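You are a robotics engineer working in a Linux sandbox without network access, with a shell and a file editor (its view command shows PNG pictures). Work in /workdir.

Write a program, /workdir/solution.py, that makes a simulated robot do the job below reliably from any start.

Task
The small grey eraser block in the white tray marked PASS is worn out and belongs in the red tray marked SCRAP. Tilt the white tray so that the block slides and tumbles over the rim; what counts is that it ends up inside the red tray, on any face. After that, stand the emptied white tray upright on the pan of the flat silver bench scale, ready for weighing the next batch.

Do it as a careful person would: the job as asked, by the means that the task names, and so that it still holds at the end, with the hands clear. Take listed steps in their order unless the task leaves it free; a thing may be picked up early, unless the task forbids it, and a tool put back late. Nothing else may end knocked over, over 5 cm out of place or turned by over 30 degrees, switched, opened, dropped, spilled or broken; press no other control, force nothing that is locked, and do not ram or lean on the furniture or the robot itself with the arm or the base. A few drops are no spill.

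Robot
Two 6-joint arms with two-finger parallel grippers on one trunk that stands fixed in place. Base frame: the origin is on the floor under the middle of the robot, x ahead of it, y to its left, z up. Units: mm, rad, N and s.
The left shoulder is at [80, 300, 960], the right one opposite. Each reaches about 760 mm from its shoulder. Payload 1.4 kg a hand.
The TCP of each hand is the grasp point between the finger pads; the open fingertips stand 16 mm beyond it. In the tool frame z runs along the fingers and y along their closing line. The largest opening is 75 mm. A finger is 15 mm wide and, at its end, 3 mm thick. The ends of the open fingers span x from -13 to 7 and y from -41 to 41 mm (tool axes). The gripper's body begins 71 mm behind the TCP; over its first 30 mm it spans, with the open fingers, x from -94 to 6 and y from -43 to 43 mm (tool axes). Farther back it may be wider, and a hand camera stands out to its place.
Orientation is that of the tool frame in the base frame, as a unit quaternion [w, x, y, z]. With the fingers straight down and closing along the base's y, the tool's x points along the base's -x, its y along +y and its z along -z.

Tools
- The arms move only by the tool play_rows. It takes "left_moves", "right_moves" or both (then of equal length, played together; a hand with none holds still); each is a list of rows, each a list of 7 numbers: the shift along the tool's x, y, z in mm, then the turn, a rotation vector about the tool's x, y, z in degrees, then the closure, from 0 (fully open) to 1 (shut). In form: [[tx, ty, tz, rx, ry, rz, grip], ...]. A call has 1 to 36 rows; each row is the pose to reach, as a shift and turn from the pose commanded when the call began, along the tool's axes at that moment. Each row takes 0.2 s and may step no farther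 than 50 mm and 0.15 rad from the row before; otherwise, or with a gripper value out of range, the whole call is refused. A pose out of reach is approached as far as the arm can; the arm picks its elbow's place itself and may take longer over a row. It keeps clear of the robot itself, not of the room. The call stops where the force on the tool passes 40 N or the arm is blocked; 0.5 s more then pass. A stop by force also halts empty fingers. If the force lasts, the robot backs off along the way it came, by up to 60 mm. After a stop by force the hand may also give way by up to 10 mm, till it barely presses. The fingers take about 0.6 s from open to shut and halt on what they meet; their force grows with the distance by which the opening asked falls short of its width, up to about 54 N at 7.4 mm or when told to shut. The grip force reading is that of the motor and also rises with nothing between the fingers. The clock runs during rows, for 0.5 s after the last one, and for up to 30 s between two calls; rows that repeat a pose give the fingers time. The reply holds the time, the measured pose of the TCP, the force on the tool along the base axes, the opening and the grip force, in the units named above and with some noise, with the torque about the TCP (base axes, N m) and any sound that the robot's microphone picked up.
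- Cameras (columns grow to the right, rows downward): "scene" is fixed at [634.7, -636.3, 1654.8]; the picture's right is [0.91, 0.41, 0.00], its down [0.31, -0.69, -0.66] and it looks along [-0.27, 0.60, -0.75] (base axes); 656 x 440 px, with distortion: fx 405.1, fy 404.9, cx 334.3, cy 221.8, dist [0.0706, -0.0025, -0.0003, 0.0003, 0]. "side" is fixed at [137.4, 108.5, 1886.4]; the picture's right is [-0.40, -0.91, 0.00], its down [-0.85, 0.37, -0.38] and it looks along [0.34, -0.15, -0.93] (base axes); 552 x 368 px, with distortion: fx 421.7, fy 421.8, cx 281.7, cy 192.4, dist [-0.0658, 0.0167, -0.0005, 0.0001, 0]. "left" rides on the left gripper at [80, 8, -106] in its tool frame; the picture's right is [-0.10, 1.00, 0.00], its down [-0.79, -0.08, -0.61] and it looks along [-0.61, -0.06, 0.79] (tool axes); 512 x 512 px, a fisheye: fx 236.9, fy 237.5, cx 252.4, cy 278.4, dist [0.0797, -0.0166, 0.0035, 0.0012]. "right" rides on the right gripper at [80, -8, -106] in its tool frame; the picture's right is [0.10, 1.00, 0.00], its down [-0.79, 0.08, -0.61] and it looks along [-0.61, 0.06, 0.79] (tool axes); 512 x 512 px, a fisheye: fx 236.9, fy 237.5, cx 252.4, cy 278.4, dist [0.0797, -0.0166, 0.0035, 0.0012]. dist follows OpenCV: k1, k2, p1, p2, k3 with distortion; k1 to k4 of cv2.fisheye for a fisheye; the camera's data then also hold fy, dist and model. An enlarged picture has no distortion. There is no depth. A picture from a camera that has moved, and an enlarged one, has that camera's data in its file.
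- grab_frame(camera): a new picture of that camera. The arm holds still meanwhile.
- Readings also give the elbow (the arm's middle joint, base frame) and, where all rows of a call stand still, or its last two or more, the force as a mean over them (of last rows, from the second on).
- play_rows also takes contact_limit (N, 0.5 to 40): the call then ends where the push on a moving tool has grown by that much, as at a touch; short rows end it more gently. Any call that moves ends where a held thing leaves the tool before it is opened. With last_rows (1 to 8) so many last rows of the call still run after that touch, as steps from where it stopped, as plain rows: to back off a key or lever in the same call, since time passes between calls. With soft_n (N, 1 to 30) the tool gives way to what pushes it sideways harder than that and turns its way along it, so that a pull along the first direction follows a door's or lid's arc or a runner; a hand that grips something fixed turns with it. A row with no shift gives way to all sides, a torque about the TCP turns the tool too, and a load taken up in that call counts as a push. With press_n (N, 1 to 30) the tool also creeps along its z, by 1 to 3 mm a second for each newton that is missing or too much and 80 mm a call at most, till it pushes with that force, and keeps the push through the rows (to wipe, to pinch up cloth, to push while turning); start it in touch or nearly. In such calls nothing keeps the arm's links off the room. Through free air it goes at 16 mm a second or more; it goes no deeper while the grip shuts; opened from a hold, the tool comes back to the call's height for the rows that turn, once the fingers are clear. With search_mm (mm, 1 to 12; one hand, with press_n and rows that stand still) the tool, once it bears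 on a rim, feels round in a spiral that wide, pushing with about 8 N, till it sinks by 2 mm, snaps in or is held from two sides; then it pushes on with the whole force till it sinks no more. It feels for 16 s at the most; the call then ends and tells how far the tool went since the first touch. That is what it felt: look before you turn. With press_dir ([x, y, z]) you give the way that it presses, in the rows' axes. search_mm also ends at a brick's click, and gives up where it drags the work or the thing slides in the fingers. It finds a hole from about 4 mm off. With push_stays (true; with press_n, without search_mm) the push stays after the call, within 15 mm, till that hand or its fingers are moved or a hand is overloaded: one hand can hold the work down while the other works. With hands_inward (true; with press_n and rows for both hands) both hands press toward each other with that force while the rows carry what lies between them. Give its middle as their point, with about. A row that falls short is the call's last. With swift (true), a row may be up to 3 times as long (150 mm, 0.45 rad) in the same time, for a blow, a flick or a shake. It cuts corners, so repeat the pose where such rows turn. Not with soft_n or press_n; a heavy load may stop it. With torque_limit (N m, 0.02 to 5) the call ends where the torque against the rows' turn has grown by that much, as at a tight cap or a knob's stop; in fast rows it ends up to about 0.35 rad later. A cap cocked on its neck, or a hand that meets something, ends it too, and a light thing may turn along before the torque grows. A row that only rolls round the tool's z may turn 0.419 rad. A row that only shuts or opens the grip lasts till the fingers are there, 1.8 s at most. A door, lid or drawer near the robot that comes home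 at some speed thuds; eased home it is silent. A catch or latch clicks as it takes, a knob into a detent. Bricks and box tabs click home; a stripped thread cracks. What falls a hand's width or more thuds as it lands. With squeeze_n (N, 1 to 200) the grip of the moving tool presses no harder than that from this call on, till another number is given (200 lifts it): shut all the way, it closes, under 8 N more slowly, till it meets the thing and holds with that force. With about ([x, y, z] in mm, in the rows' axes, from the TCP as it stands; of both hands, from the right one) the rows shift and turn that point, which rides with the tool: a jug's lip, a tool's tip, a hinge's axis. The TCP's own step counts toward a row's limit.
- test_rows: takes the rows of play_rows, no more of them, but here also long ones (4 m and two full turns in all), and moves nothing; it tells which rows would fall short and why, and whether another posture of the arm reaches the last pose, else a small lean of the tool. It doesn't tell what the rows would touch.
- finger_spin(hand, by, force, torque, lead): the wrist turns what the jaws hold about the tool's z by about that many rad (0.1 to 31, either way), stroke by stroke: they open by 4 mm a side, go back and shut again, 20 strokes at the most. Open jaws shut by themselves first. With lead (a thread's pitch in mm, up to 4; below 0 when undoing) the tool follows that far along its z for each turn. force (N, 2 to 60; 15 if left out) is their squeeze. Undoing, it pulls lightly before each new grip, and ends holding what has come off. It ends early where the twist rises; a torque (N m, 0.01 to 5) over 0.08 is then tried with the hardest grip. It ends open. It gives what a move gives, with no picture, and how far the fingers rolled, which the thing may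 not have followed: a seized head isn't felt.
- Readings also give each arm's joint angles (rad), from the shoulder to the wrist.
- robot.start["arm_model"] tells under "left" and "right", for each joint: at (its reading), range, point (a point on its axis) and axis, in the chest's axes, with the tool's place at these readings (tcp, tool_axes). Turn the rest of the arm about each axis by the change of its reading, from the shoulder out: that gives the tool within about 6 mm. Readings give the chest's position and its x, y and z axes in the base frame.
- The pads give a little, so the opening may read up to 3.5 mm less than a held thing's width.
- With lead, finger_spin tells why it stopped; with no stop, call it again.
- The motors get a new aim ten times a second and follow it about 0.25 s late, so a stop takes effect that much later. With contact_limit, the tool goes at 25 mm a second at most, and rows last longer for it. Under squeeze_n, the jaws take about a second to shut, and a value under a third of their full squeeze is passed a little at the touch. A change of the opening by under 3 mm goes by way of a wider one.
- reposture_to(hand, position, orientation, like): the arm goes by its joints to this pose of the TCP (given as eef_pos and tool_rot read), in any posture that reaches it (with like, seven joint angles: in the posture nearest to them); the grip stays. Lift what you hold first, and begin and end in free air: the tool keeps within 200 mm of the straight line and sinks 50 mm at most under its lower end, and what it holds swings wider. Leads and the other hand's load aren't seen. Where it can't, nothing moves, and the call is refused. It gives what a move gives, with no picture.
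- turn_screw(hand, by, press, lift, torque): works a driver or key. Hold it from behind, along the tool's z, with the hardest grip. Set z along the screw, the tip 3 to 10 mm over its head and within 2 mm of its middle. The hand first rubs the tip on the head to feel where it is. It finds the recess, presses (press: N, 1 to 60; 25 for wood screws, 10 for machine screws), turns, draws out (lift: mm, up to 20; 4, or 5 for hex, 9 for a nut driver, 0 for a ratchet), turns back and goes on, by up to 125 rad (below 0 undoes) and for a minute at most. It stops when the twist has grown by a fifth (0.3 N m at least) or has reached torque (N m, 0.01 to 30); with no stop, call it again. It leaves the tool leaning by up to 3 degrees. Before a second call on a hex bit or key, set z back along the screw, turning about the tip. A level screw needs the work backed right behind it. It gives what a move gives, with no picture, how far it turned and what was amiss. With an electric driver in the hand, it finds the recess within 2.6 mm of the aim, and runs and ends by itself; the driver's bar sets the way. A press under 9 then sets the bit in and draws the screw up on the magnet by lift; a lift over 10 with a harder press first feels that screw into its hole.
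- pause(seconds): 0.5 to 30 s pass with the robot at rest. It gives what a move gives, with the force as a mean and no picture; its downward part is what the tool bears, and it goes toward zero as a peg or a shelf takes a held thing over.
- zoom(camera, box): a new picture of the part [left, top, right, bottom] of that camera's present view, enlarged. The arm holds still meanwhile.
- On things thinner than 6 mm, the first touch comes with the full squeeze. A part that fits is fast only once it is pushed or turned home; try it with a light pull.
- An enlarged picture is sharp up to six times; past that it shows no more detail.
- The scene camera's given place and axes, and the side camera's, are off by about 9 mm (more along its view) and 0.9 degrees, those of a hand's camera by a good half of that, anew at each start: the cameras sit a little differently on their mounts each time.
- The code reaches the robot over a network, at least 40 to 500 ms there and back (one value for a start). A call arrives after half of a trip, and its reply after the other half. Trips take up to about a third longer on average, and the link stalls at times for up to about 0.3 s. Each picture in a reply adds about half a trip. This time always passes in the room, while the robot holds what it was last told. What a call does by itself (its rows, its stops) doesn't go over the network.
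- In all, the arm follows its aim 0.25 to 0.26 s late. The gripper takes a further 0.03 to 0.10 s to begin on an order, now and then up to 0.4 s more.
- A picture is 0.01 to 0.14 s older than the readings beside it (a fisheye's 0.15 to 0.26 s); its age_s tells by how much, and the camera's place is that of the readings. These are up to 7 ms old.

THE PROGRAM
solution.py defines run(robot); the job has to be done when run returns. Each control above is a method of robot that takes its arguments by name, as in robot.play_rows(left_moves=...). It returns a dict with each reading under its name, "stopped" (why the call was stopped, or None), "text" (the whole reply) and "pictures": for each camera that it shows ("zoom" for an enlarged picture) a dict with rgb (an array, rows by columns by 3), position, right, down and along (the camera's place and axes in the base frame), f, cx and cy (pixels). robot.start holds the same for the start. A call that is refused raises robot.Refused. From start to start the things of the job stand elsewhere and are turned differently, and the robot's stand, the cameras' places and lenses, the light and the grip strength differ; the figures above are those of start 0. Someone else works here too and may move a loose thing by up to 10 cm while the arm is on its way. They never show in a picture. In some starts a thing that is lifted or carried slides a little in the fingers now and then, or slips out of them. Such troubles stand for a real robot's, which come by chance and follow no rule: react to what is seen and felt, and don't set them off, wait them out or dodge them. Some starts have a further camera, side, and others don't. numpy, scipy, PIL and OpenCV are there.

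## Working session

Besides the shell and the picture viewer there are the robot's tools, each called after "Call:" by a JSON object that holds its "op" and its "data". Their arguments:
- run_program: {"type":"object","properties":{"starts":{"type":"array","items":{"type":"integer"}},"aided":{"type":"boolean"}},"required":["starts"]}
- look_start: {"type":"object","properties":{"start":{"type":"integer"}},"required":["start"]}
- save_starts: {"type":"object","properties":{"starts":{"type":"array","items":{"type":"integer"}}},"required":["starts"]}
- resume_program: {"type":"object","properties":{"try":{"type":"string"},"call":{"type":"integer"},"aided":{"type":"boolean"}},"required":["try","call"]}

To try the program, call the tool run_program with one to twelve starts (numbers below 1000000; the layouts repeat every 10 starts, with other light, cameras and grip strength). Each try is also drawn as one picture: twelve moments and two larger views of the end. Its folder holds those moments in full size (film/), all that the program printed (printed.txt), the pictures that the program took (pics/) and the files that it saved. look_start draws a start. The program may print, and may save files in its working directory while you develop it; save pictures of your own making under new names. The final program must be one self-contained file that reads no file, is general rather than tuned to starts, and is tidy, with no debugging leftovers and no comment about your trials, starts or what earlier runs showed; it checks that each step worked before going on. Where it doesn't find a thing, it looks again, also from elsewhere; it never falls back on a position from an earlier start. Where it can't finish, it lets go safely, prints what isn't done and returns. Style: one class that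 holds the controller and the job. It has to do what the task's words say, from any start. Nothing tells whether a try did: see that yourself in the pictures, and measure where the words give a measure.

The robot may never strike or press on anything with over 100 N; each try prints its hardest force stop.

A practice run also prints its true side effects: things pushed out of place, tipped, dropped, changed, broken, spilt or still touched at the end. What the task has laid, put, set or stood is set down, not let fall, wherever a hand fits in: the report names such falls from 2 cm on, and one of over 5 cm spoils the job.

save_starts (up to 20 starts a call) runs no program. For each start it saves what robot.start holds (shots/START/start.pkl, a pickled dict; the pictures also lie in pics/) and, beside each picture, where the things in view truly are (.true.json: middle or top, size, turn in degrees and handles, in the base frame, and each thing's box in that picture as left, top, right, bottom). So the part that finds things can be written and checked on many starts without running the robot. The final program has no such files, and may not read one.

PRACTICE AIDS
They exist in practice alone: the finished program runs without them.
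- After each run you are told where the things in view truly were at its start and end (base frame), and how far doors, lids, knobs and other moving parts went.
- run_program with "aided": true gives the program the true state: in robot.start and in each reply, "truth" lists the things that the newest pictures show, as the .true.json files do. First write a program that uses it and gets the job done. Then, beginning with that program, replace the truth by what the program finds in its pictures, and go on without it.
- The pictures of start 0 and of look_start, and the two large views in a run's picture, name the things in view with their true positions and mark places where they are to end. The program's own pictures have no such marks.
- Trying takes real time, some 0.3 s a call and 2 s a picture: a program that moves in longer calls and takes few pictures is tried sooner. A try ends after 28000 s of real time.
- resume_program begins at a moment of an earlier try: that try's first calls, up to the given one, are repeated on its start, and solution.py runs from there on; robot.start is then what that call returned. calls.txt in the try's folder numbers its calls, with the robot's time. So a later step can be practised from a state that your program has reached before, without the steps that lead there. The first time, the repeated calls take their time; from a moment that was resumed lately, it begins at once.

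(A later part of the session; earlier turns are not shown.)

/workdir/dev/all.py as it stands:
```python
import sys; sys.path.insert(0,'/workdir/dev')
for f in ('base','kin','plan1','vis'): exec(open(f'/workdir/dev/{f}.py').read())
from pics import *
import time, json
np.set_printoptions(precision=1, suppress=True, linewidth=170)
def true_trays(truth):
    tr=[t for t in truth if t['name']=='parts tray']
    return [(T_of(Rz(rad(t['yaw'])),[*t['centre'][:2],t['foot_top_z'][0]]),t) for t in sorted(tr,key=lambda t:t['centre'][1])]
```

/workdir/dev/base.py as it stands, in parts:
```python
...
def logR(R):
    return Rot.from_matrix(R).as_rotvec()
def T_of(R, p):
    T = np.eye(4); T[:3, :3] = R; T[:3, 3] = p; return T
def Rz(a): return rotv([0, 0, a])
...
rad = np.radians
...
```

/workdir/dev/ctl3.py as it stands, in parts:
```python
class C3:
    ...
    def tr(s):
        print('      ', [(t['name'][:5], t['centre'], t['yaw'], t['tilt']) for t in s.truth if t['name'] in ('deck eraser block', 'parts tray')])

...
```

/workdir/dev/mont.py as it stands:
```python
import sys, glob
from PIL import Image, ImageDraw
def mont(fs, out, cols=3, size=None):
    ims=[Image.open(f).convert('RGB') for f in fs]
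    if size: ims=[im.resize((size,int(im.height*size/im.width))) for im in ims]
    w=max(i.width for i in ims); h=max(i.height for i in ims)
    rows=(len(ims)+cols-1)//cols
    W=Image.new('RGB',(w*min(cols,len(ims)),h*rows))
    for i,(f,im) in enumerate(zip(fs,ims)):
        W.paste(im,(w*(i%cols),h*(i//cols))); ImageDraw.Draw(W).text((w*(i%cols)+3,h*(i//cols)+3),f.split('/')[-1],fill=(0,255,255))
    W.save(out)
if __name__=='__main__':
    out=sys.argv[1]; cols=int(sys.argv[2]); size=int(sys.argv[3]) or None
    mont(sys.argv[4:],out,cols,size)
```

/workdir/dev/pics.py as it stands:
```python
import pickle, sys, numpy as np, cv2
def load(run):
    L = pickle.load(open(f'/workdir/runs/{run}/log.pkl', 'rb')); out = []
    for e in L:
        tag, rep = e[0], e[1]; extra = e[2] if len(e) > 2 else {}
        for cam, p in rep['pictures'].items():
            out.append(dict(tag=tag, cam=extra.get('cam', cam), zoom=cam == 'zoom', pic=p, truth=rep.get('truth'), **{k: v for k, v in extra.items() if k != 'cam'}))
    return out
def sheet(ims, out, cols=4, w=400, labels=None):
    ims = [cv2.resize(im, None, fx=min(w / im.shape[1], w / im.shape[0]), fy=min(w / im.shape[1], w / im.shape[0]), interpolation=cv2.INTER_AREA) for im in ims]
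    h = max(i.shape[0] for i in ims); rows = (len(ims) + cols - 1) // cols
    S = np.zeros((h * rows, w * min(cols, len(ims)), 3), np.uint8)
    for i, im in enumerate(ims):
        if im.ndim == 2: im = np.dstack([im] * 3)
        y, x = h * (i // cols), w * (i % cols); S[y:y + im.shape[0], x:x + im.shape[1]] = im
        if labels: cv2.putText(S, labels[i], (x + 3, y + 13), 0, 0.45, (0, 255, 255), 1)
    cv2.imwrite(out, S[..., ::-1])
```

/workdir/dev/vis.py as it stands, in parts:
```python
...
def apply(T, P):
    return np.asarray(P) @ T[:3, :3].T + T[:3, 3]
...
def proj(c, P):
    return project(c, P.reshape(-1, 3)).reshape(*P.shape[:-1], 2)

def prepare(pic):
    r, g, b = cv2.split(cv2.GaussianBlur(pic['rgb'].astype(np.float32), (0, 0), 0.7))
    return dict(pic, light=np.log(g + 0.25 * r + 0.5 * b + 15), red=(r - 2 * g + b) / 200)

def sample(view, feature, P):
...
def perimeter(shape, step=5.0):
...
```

View /tmp/a.png

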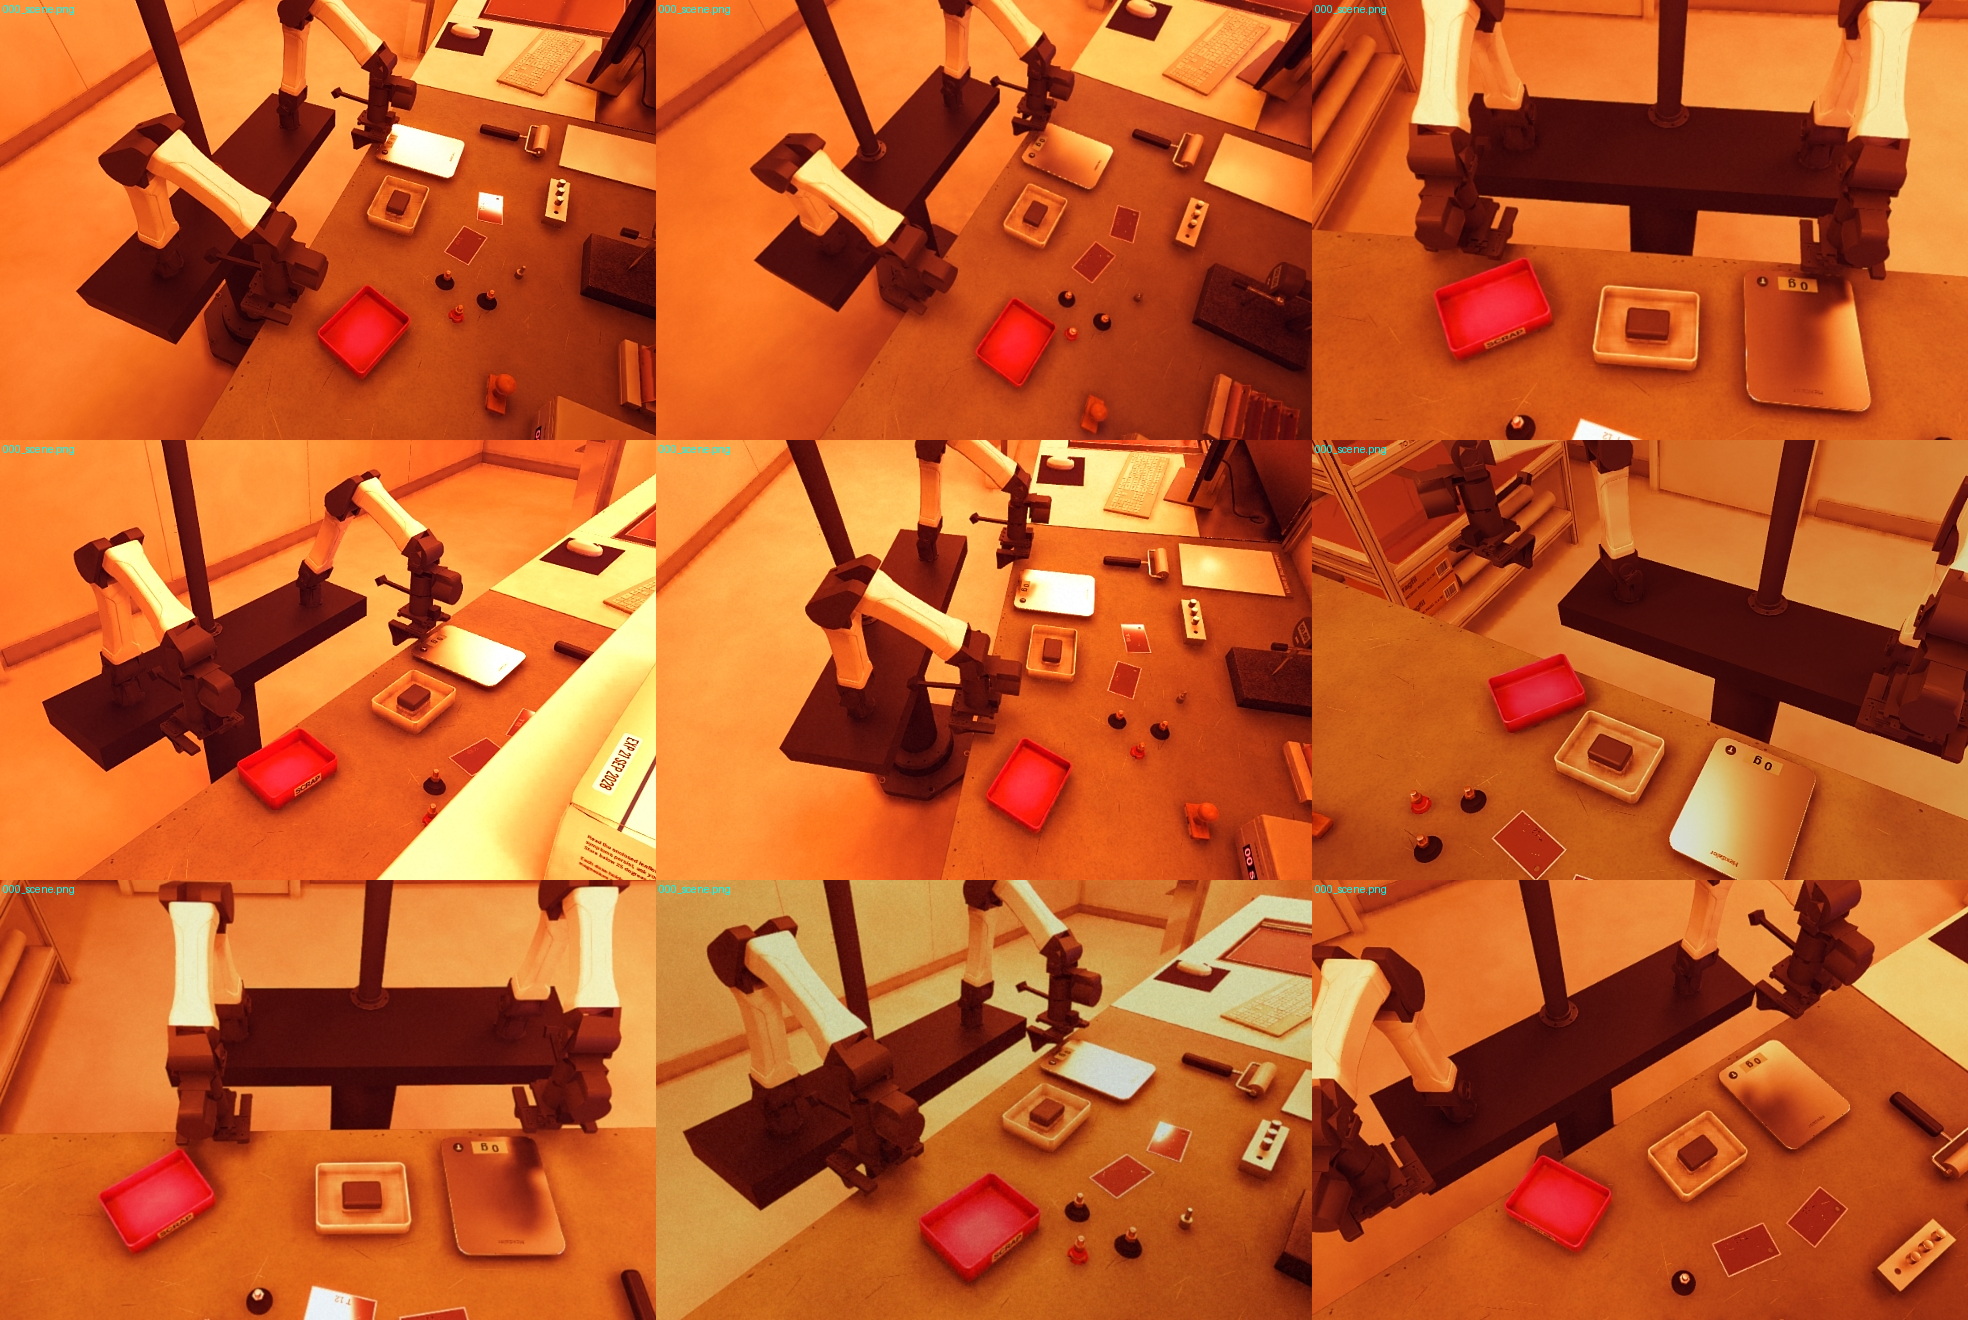

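View /tmp/b.png

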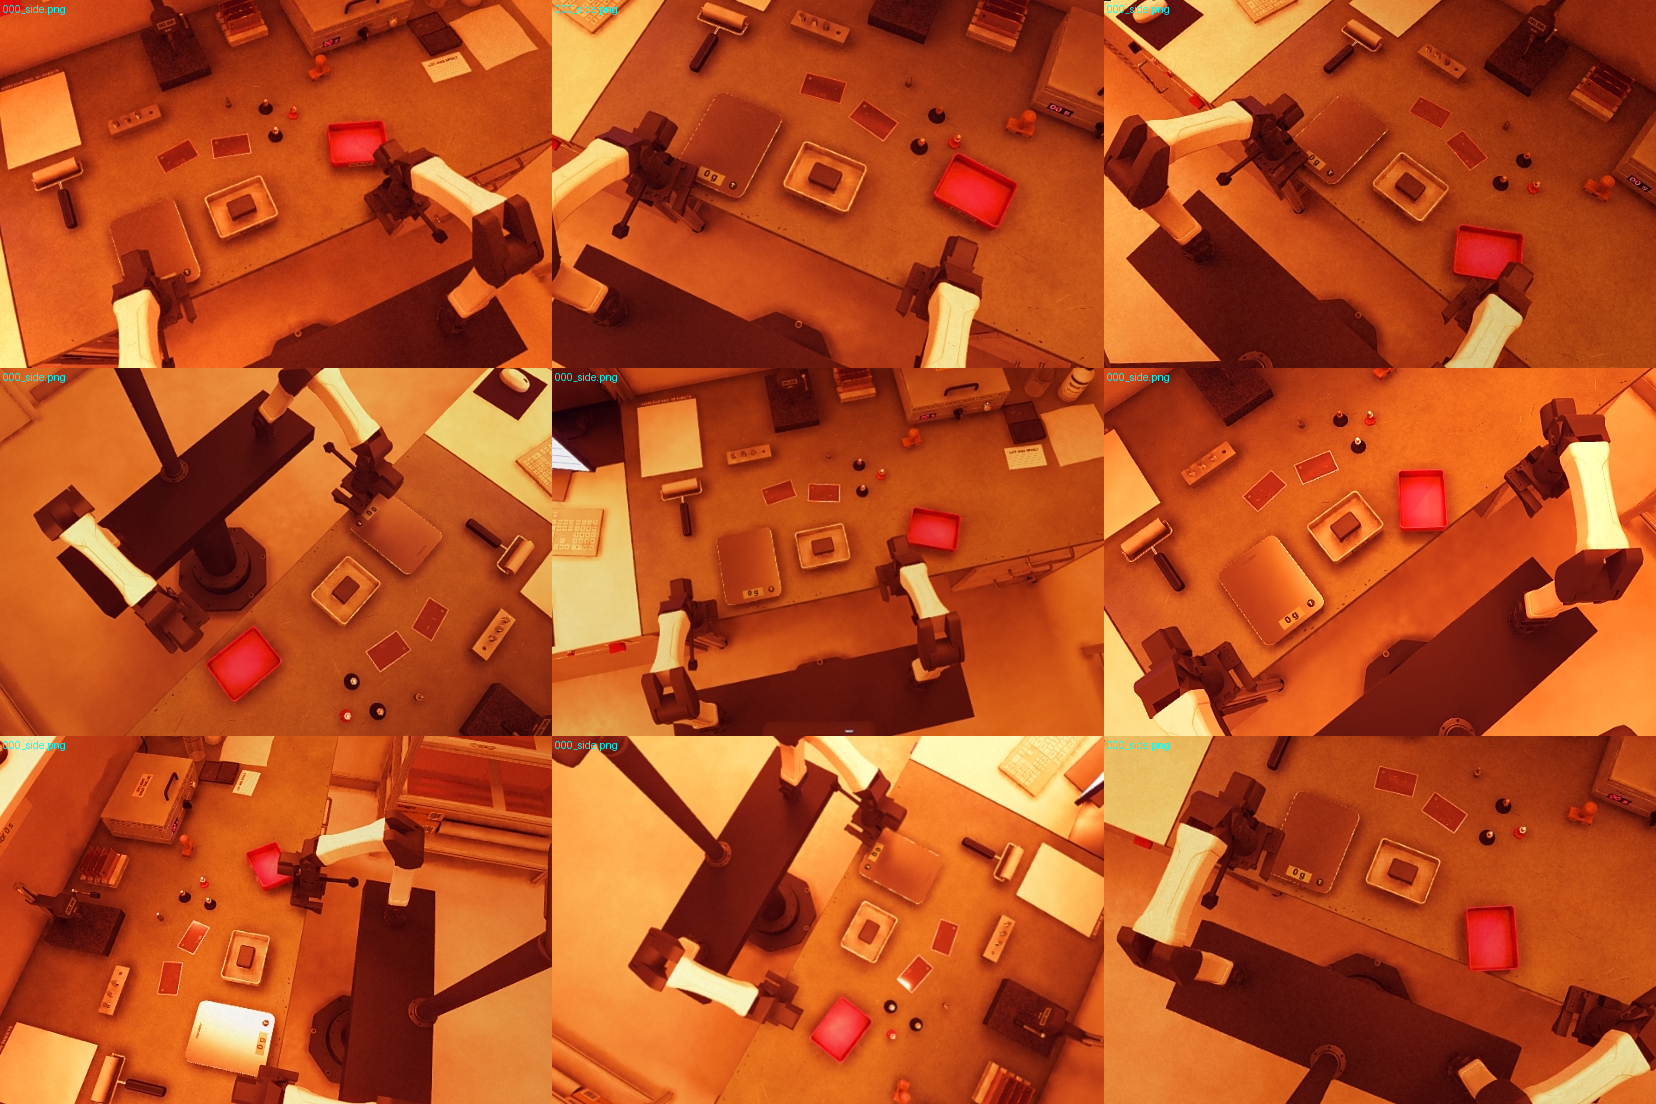

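```bash
cd /workdir && cat > dev/det.py <<'EOF'
def plane(xs, ys, z):
    return np.stack(np.broadcast_arrays(np.asarray(xs, float)[:, None], np.asarray(ys, float)[None], z), -1)

def search(view, shape, level, count=5, cell=3.0):
    xs, ys = np.arange(150, 950, cell), np.arange(-750, 750, cell)
    F = sample(view, shape.feature, plane(xs, ys, level + shape.height))
    g = np.nan_to_num(np.gradient(F, axis=0) + 1j * np.gradient(F, axis=1))
    g = g * g / (np.abs(g) ** 2 + 0.03 ** 2)
    parts = [cv2.GaussianBlur(x.astype(np.float32), (0, 0), 0.8) for x in (g.real, g.imag)]
    p, n = perimeter(shape, cell)
    p, n = (p[:, 0] + 1j * p[:, 1]) / cell, n[:, 0] + 1j * n[:, 1]
    r = int(np.abs(p).max()) + 2
    yaws = rad(np.arange(0, 180, 3)); scores = []
    for yaw in yaws:
        q = p * np.exp(1j * yaw)
        K = np.zeros((2 * r + 1, 2 * r + 1), complex)
        np.add.at(K, (np.rint(q.real).astype(int) + r, np.rint(q.imag).astype(int) + r), (n * np.exp(1j * yaw)) ** 2 / len(p))
        scores.append(sum(cv2.filter2D(x, -1, k.astype(np.float32), borderType=cv2.BORDER_CONSTANT) for x, k in zip(parts, (K.real, K.imag))))
    scores = np.array(scores); best = scores.max(0); out = []
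    for _ in range(count):
        i, j = np.unravel_index(best.argmax(), best.shape)
        out.append((float(best[i, j]), T_of(Rz(yaws[scores[:, i, j].argmax()]), [xs[i], ys[j], level])))
        best[max(0, i - 10):i + 11, max(0, j - 10):j + 11] = -1
    return out
EOF
cat > /tmp/t1.py <<'EOF'
exec(open('/workdir/dev/all.py').read()); exec(open('/workdir/dev/det.py').read())
import glob,os
def truth_of(n):
    th={}
    for f in glob.glob(f'/workdir/shots/{n}/pics/*.true.json'):
        for t in json.load(open(f))['things']: th[(t['name'],tuple(t.get('centre',t.get('top'))))]=t
    th=list(th.values()); tr=true_trays(th)
    s=[t for t in th if t['name']=='bench scale'][0]
    return tr[1][0],tr[0][0],T_of(Rz(rad(s['yaw']+90)),[*s['centre'][:2],900])
if __name__=='__main__':
  for n in sorted(map(int,os.listdir('/workdir/shots'))):
    st=pickle.load(open(f'/workdir/shots/{n}/start.pkl','rb')); W,R,S=truth_of(n); line=f'{n:2d} {np.round(st["chest position"])}'
    for cam in ('scene','side'):
        if cam not in st['pictures']: continue
        v=prepare(st['pictures'][cam])
        for sh,T in ((RED,R),(WHITE,W),(SCALE,S)):
            t0=time.time(); c=search(v,sh,900); d=[np.linalg.norm(X[:2,3]-T[:2,3]) for s,X in c]
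            k=[i for i in range(len(c)) if d[i]<35]; other=max([c[i][0] for i in range(len(c)) if d[i]>60]+[0])
            line+=f' | {k[0] if k else "-"} {c[k[0]][0] if k else 0:.2f}/{other:.2f} {d[k[0]] if k else 0:2.0f}'
    print(line, f'{time.time()-t0:.2f}')
EOF
python3 /tmp/t1.py
```

```text
 0 [ -0.  -0. 960.] | 0 0.81/0.50 10 | 0 0.73/0.70 22 | 0 0.80/0.51 21 | 0 0.67/0.64 10 | 0 0.88/0.80  7 | - 0.00/0.57  0 0.70
 2 [  0.  -0. 960.] | 0 0.85/0.58  6 | 0 0.79/0.68  8 | 0 0.70/0.52 15 | 0 0.82/0.64  3 | 0 0.80/0.70  4 | 1 0.50/0.56  2 0.70
 3 [ -0.  -0. 960.] | 1 0.77/0.80 18 | 0 0.90/0.67 16 | 0 0.67/0.51 11 | 0 0.66/0.55 11 | 0 0.88/0.55 12 | 3 0.40/0.49 17 0.70
 4 [  0.  -0. 960.] | 0 0.74/0.73 21 | 1 0.76/0.77 14 | 0 0.81/0.58 12 | 0 0.88/0.53 16 | 0 0.79/0.60 16 | 0 0.52/0.46 27 0.68
 5 [ -0.  -0. 960.] | 0 0.79/0.69  6 | 0 0.78/0.72  2 | 0 0.85/0.53  5 | 0 0.86/0.51  8 | 0 0.81/0.71  4 | 0 0.56/0.49  4 0.70
 6 [ -0.   0. 960.] | 1 0.71/0.75 16 | 0 0.83/0.77 16 | 0 0.69/0.51 17 | 0 0.87/0.72 13 | 0 0.80/0.72  9 | 0 0.60/0.53  3 0.71
 7 [  0.   0. 960.] | 0 0.79/0.77 15 | 0 0.81/0.70 20 | 0 0.73/0.44 28 | 1 0.59/0.67  5 | 0 0.79/0.56  2 | 0 0.82/0.48  6 0.70
 8 [  0.   0. 960.] | 0 0.76/0.61 17 | 0 0.75/0.70 18 | 0 0.77/0.55 26 | 0 0.90/0.57  8 | 0 0.75/0.66  4 | 1 0.49/0.52 15 0.70
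 9 [  0.   0. 960.] | 0 0.77/0.73  8 | 0 0.86/0.68  8 | 0 0.84/0.43  8 | 0 0.82/0.57  8 | 0 0.80/0.66 11 | 2 0.45/0.48 13 0.71
10 [  0.  -0. 960.] | 0 0.81/0.64 20 | 0 0.77/0.63 26 | 0 0.83/0.51 30 | 0 0.88/0.64 11 | 0 0.86/0.64  8 | - 0.00/0.61  0 0.72
12 [ -0.  -0. 960.] | 0 0.88/0.74 16 | 0 0.77/0.72 20 | 0 0.74/0.51 19 | 0 0.83/0.78  6 | 0 0.80/0.74  3 | 1 0.46/0.47  9 0.73
13 [ -0.   0. 960.] | 0 0.85/0.72 11 | 0 0.83/0.70 12 | 0 0.82/0.50  9 | 0 0.81/0.57  9 | 0 0.79/0.62  5 | 0 0.68/0.45  2 0.76
14 [  0.   0. 960.] | 0 0.76/0.62 18 | 0 0.75/0.71 24 | 0 0.85/0.54 34 | 0 0.83/0.61  2 | 0 0.76/0.61  6 | 0 0.59/0.50 11 0.82
15 [  0.  -0. 960.] | 0 0.79/0.61  5 | 1 0.71/0.75 18 | 0 0.85/0.49 20 | 0 0.80/0.68  9 | 0 0.80/0.70  7 | 0 0.71/0.51  2 0.73
16 [  0.  -0. 960.] | 1 0.73/0.75 12 | 0 0.80/0.76 14 | 1 0.47/0.48  9 | 0 0.79/0.71 10 | 0 0.89/0.71  9 | 0 0.67/0.59 11 0.77
17 [ -0.  -0. 960.] | 0 0.75/0.70 13 | 1 0.80/0.81 26 | 0 0.87/0.49 30 | 0 0.71/0.71 15 | 0 0.75/0.57  5 | 0 0.74/0.60  4 0.76
18 [  0.  -0. 960.] | 1 0.65/0.71 12 | 0 0.75/0.71  8 | 0 0.81/0.52 15 | 0 0.80/0.71  7 | 0 0.83/0.74  4 | 0 0.66/0.58  5 0.74
19 [ -0.   0. 960.] | 0 0.75/0.71 12 | 0 0.84/0.75 11 | 0 0.68/0.48  8 | 0 0.86/0.72  9 | 0 0.78/0.65 15 | 1 0.52/0.53 16 0.83
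20 [ -0.  -0. 960.] | 0 0.77/0.60  7 | 0 0.80/0.68 10 | 0 0.73/0.54 21 | 0 0.84/0.67  7 | 0 0.82/0.67  7 | 0 0.52/0.50 14 0.73
22 [ -0.   0. 960.] | 0 0.74/0.71 31 | 0 0.81/0.65 16 | 0 0.59/0.44 15 | 0 0.83/0.63 10 | 0 0.84/0.66 13 | 1 0.48/0.51 10 0.72
23 [  0.   0. 960.] | 0 0.77/0.66 22 | 0 0.84/0.78 18 | 0 0.67/0.56 20 | 1 0.65/0.68  8 | 0 0.86/0.60 10 | 4 0.41/0.55 11 0.74
24 [  0.  -0. 960.] | 0 0.85/0.65  7 | 0 0.80/0.68  4 | 0 0.80/0.58  4 | 0 0.86/0.73  6 | 0 0.78/0.65  7 | 0 0.53/0.48  4 0.72
25 [ -0.   0. 960.] | 0 0.86/0.76 17 | 0 0.85/0.74 20 | 0 0.77/0.54 23 | 0 0.89/0.44  8 | 0 0.78/0.62 11 | 2 0.54/0.54 13 0.72
26 [ -0.   0. 960.] | 0 0.81/0.73  4 | 0 0.78/0.77 11 | 0 0.88/0.47 12 | 0 0.88/0.82 16 | 0 0.84/0.68 12 | 0 0.67/0.59 17 0.72
27 [  0.  -0. 960.] | 0 0.75/0.58  3 | 1 0.76/0.80 12 | 0 0.80/0.64 12 | 0 0.57/0.51  6 | 0 0.79/0.57  5 | 0 0.75/0.47  2 0.74
28 [  0.   0. 960.] | 1 0.75/0.82 19 | 0 0.83/0.63 15 | 0 0.67/0.55 16 | 0 0.85/0.68 10 | 0 0.88/0.67 13 | 0 0.50/0.50 17 0.72
29 [  0.  -0. 960.] | 0 0.82/0.78 18 | 0 0.80/0.64 20 | 0 0.85/0.48 22 | 0 0.88/0.70 13 | 0 0.85/0.67 15 | 0 0.64/0.48 19 0.72
30 [  0.  -0. 960.] | 0 0.76/0.56  4 | 0 0.76/0.76  7 | 0 0.86/0.56 11 | 0 0.88/0.52  7 | 0 0.80/0.68  4 | - 0.00/0.62  0 0.72
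32 [ -0.   0. 960.] | 0 0.84/0.64 15 | 0 0.81/0.69 17 | 0 0.81/0.49 22 | 0 0.84/0.65  8 | 0 0.85/0.71 11 | 1 0.47/0.49 10 0.75
33 [  0.   0. 960.] | 0 0.78/0.72 20 | 0 0.79/0.73 13 | 0 0.60/0.50 12 | 0 0.71/0.70  9 | 0 0.85/0.62  8 | 2 0.43/0.50 11 0.73
34 [  0.   0. 960.] | 0 0.81/0.55  9 | 1 0.73/0.73 12 | 0 0.83/0.49 12 | 0 0.74/0.49  5 | 0 0.82/0.65  5 | - 0.00/0.54  0 0.73
35 [  0.  -0. 960.] | 0 0.76/0.61 27 | - 0.00/0.84  0 | 3 0.45/0.46 11 | 0 0.85/0.73 11 | 0 0.85/0.64 13 | 0 0.64/0.57 13 0.74
36 [  0.   0. 960.] | 0 0.88/0.68 17 | 0 0.78/0.63 18 | 0 0.80/0.52 28 | 0 0.89/0.60 13 | 0 0.86/0.64 10 | 0 0.66/0.47 11 0.72
37 [ -0.   0. 960.] | 1 0.75/0.80 27 | 0 0.82/0.73 29 | 0 0.77/0.49 27 | 0 0.75/0.68  9 | 0 0.85/0.70  9 | 0 0.51/0.51 11 0.72
38 [ -0.   0. 960.] | 0 0.75/0.68 16 | 1 0.74/0.75 19 | 1 0.57/0.55 21 | 0 0.77/0.59  6 | 0 0.78/0.62  6 | 1 0.51/0.51  1 0.74
39 [ -0.   0. 960.] | 0 0.81/0.74 17 | 0 0.88/0.76 13 | 0 0.55/0.45 11 | 0 0.85/0.61  9 | 0 0.80/0.67  7 | 0 0.51/0.49 12 0.72
```

```bash
cd /workdir && python3 dev/mont.py /tmp/a.png 4 492 shots/{35,16,38,39,22,33,15,27,17,34,28,37}/pics/*_scene.png
```

```text
(no output)
```

View /tmp/a.png

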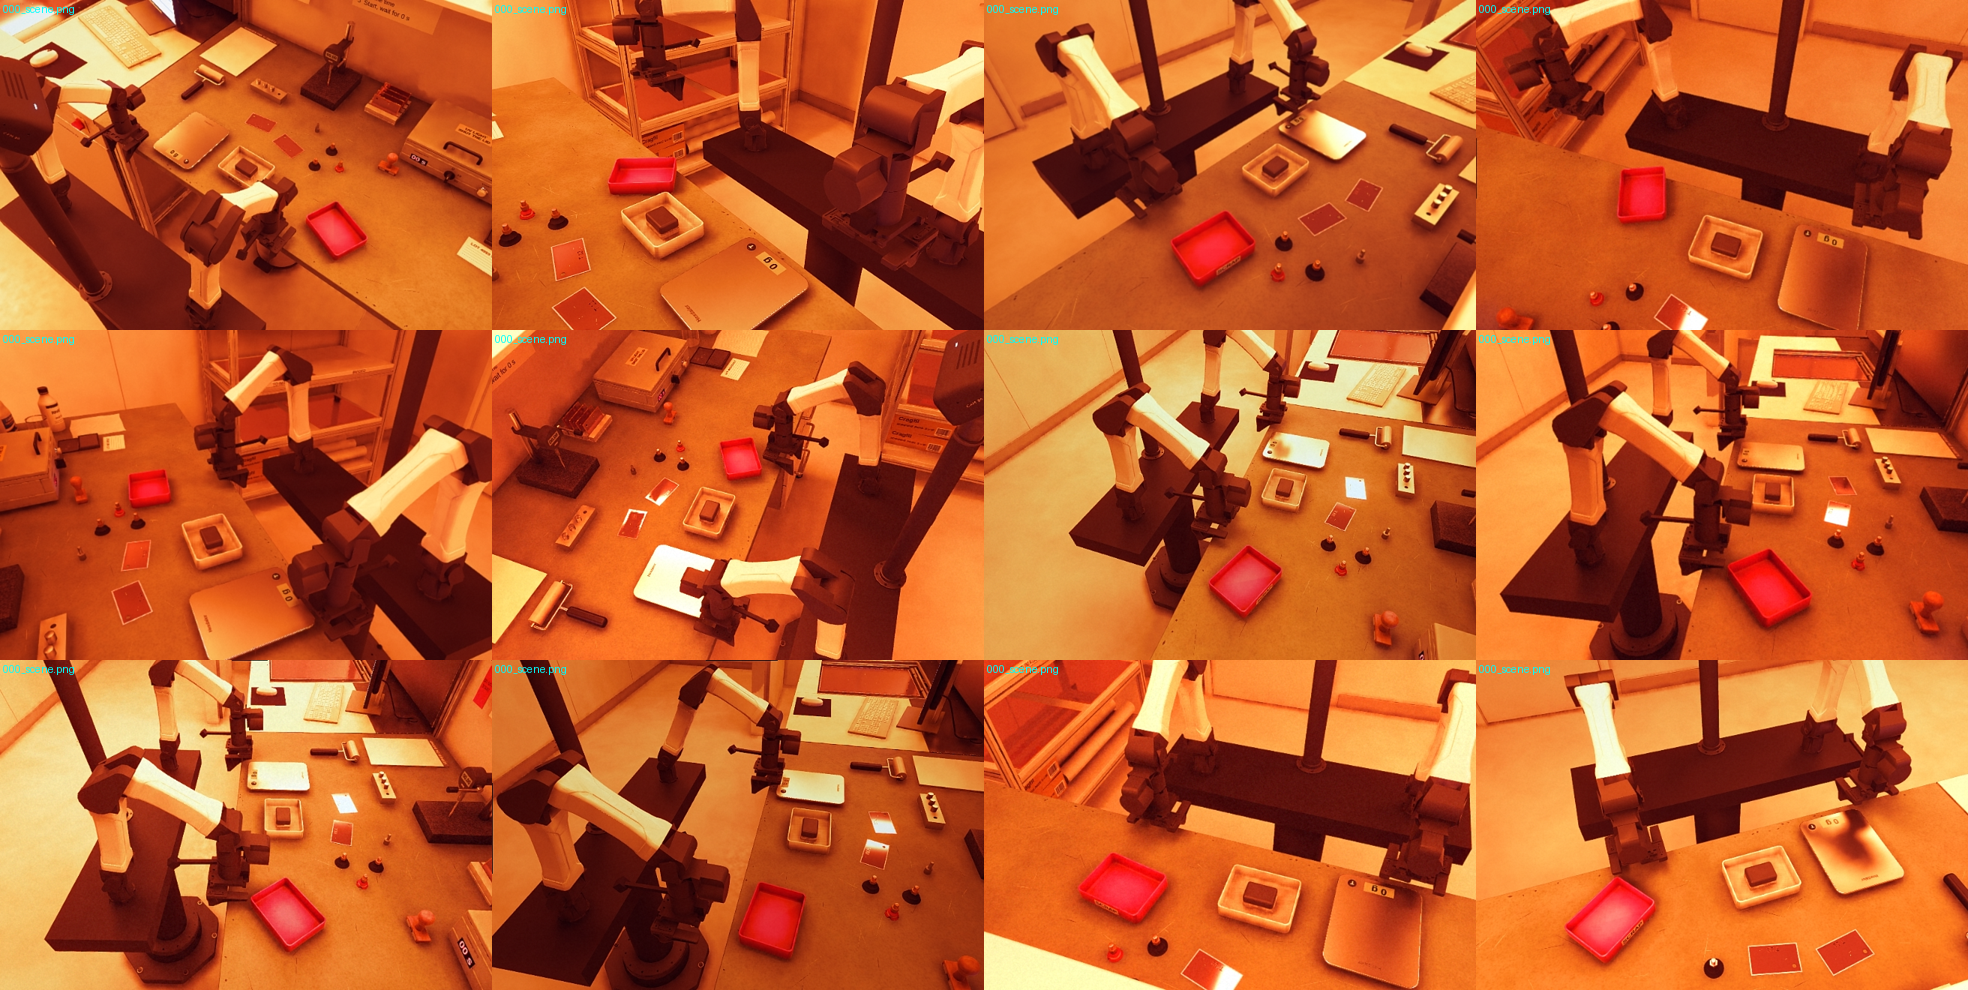

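```bash
cd /workdir && cat >> dev/det.py <<'EOF'

def ring(shape, out, z):
    p, n = perimeter(shape)
    return p + out * n + z * Z

def shade(view, feature, T, P):
    return sample(view, feature, apply(T, P)[None])[0]

def disc(centre, radius, z):
    a = np.linspace(0, 2 * np.pi, 16, endpoint=False)
    return np.stack([centre[0] + radius * np.cos(a), centre[1] + radius * np.sin(a), np.full(16, z)], 1)
EOF
cat > /tmp/t2.py <<'EOF'
exec(open('/tmp/t1.py').read().split("if __name__")[0])
import warnings; warnings.simplefilter('ignore')
rows={'R':[], 'W':[], 'S':[]}; patches=[]
for n in sorted(map(int,os.listdir('/workdir/shots'))):
    st=pickle.load(open(f'/workdir/shots/{n}/start.pkl','rb')); W,R,S=truth_of(n)
    for cam in ('scene','side'):
        v=prepare(st['pictures'][cam])
        for nm,sh,T in (('R',RED,R),('W',WHITE,W),('S',SCALE,S)):
            for s,X in search(v,sh,900,4):
                X,sup,k=fit([v],sh,X,X,(8,8,15,1,1,4),reach=16,tries=30)
                d=np.linalg.norm(X[:2,3]-T[:2,3]); dy=(np.degrees(logR(X[:3,:3]@T[:3,:3].T)[2])+90)%180-90
                red=np.nanmedian(shade(v,'red',X,ring(sh,-15,sh.height))); redo=np.nanmedian(shade(v,'red',X,ring(sh,12,sh.height)))
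                rim=np.nanmean(shade(v,'light',X,ring(sh,-1.5,sh.height))-np.maximum(shade(v,'light',X,ring(sh,7,sh.height)),-9))
                ins=np.nanmedian(shade(v,'light',X,ring(sh,-12,sh.height)))-np.nanmedian(shade(v,'light',X,ring(sh,25,sh.height)))
                btn=[np.nanmedian(shade(v,'light',X,disc(c,14,18)))-np.nanmean(shade(v,'light',X,disc(c,6.5,20))) for c in ((-86,-55),(86,55))]
                rows[nm].append((n,cam=='side',d<40 and abs(dy)<10,d,dy,X[2,3]-900,s,sup,red,redo,rim,ins,np.nanmax(btn)))
                if nm=='S' and d<40 and cam=='scene':
                    if abs(np.degrees(logR(X[:3,:3]@T[:3,:3].T)[2]))>90: X=X@T_of(Rz(np.pi),[0,0,0])
                    uv=proj(v,apply(X,plane(np.arange(130,-130,-1),np.arange(105,-105,-1),18))).astype(np.float32)
                    patches.append(cv2.remap(v['rgb'],uv[...,0],uv[...,1],cv2.INTER_CUBIC))
pickle.dump(rows,open('/tmp/rows.pkl','wb'))
sheet(patches[:36],'/tmp/a.png',cols=9,w=220)
np.set_printoptions(precision=2)
for k,r in rows.items():
    r=np.array(r,float); print(k,'d dy dz s sup red redo rim ins btn')
    for ok in (1,0):
        x=r[r[:,2]==ok][:,3:]
        for q in (0,5,50,95,100): print(ok,q,np.nanpercentile(x,q,axis=0))
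EOF
python3 /tmp/t2.py
```

```text
R d dy dz s sup red redo rim ins btn
1 0 [  0.86  -1.33 -13.09   0.34   0.16   0.57   0.22  -0.08  -0.95  -0.02]
1 5 [ 2.98 -0.87 -8.47  0.37  0.25  0.81  0.27 -0.05 -0.7   0.  ]
1 50 [10.74 -0.05  4.62  0.78  0.57  0.96  0.39  0.05 -0.45  0.06]
1 95 [32.68  0.71 17.27  0.88  0.72  1.11  0.44  0.17 -0.2   0.2 ]
1 100 [38.44  1.23 22.67  0.9   0.82  1.17  0.51  0.35 -0.05  0.26]
0 0 [ 28.14 -86.75 -59.19   0.34   0.    -0.39  -0.27  -0.49  -0.69  -0.21]
0 5 [192.96 -82.55 -17.26   0.37   0.01  -0.26  -0.09  -0.12  -0.22  -0.01]
0 50 [462.49   6.35  -2.66   0.46   0.12   0.05   0.29   0.06   0.28   0.05]
0 95 [958.59  65.01  15.83   0.74   0.33   0.39   0.42   0.38   0.86   0.23]
0 100 [1047.49   89.78   26.42    0.82    0.57    1.12    0.47    0.47    1.25    0.35]
W d dy dz s sup red redo rim ins btn
1 0 [  2.37  -3.26 -20.18   0.43   0.14   0.     0.16  -0.02  -0.24  -0.01]
1 5 [ 3.99 -1.04 -9.15  0.48  0.17  0.08  0.24  0.14 -0.1   0.01]
1 50 [14.05  0.02  6.65  0.78  0.36  0.31  0.37  0.46  0.19  0.1 ]
1 95 [35.61  1.07 18.99  0.87  0.53  0.39  0.42  0.66  0.47  0.18]
1 100 [39.32  1.76 28.86  0.9   0.61  0.42  0.48  0.75  0.62  0.25]
0 0 [ 40.66 -89.87 -30.31   0.41   0.09  -0.33  -0.32  -0.4   -1.53  -0.08]
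0 5 [ 46.11 -89.38 -11.92   0.46   0.12  -0.15   0.03  -0.25  -0.77  -0.01]
0 50 [283.69  -0.1    0.87   0.56   0.22   0.44   0.37   0.03  -0.35   0.06]
0 95 [715.82  89.68  16.56   0.76   0.41   1.05   0.44   0.36   0.77   0.29]
0 100 [770.12  89.93  34.46   0.84   0.49   1.14   0.51   0.51   1.22   0.69]
S d dy dz s sup red redo rim ins btn
1 0 [  0.33  -1.15 -27.74   0.4    0.32  -0.31   0.09   0.08  -0.29  -0.01]
1 5 [  3.27  -1.01 -16.96   0.46   0.36  -0.22   0.21   0.14  -0.25   0.01]
1 50 [11.37 -0.1  -0.06  0.58  0.52  0.05  0.34  0.43  0.43  0.39]
1 95 [31.04  0.97 14.67  0.85  0.69  0.46  0.4   0.7   1.07  0.84]
1 100 [38.93  1.91 22.92  0.88  0.74  0.53  0.47  0.76  1.2   1.06]
0 0 [ 12.47 -89.96 -38.     0.4    0.14  -0.4   -0.01  -0.44  -1.23  -0.07]
0 5 [ 49.77 -89.8  -26.68   0.42   0.21  -0.15   0.14  -0.33  -0.67  -0.02]
0 50 [225.62   0.1   -1.21   0.48   0.34   0.29   0.33   0.07   0.04   0.03]
0 95 [536.27  89.9   15.16   0.57   0.51   0.41   0.41   0.34   0.75   0.31]
0 100 [961.23  89.98  33.37   0.64   0.6    0.81   0.47   0.57   1.01   0.49]
```

View /tmp/a.png

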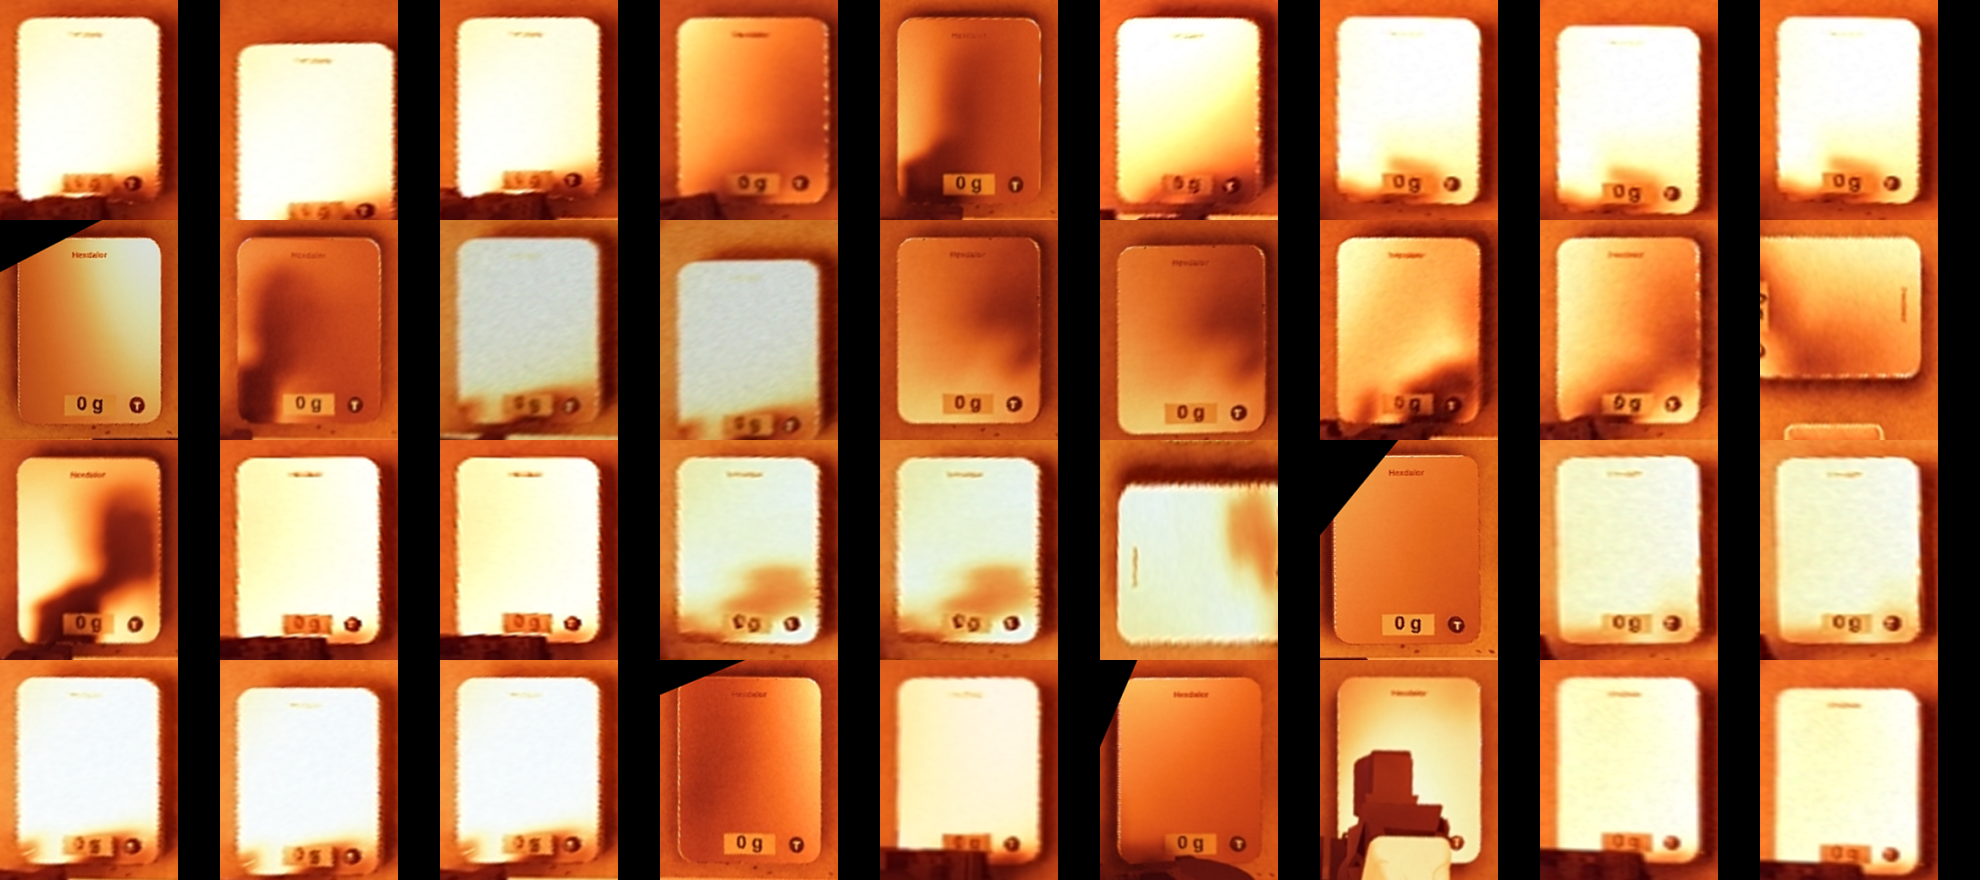

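```bash
cd /workdir && cat > /tmp/t3.py <<'EOF'
exec(open('/workdir/dev/all.py').read())
ims=[];lab=[]
for run in ('006_start0','006_start16','005_start7'):
    L=load(run)
    for e in L:
        if e['tag'] in ('grab tilt40','grab tilt98','grab poured'): ims.append(e['pic']['rgb']); lab.append(run[4:]+' '+e['tag'][5:]+' '+e['cam'])
sheet(ims,'/tmp/a.png',cols=5,w=400,labels=lab)
EOF
python3 /tmp/t3.py
```

```text
(no output)
```

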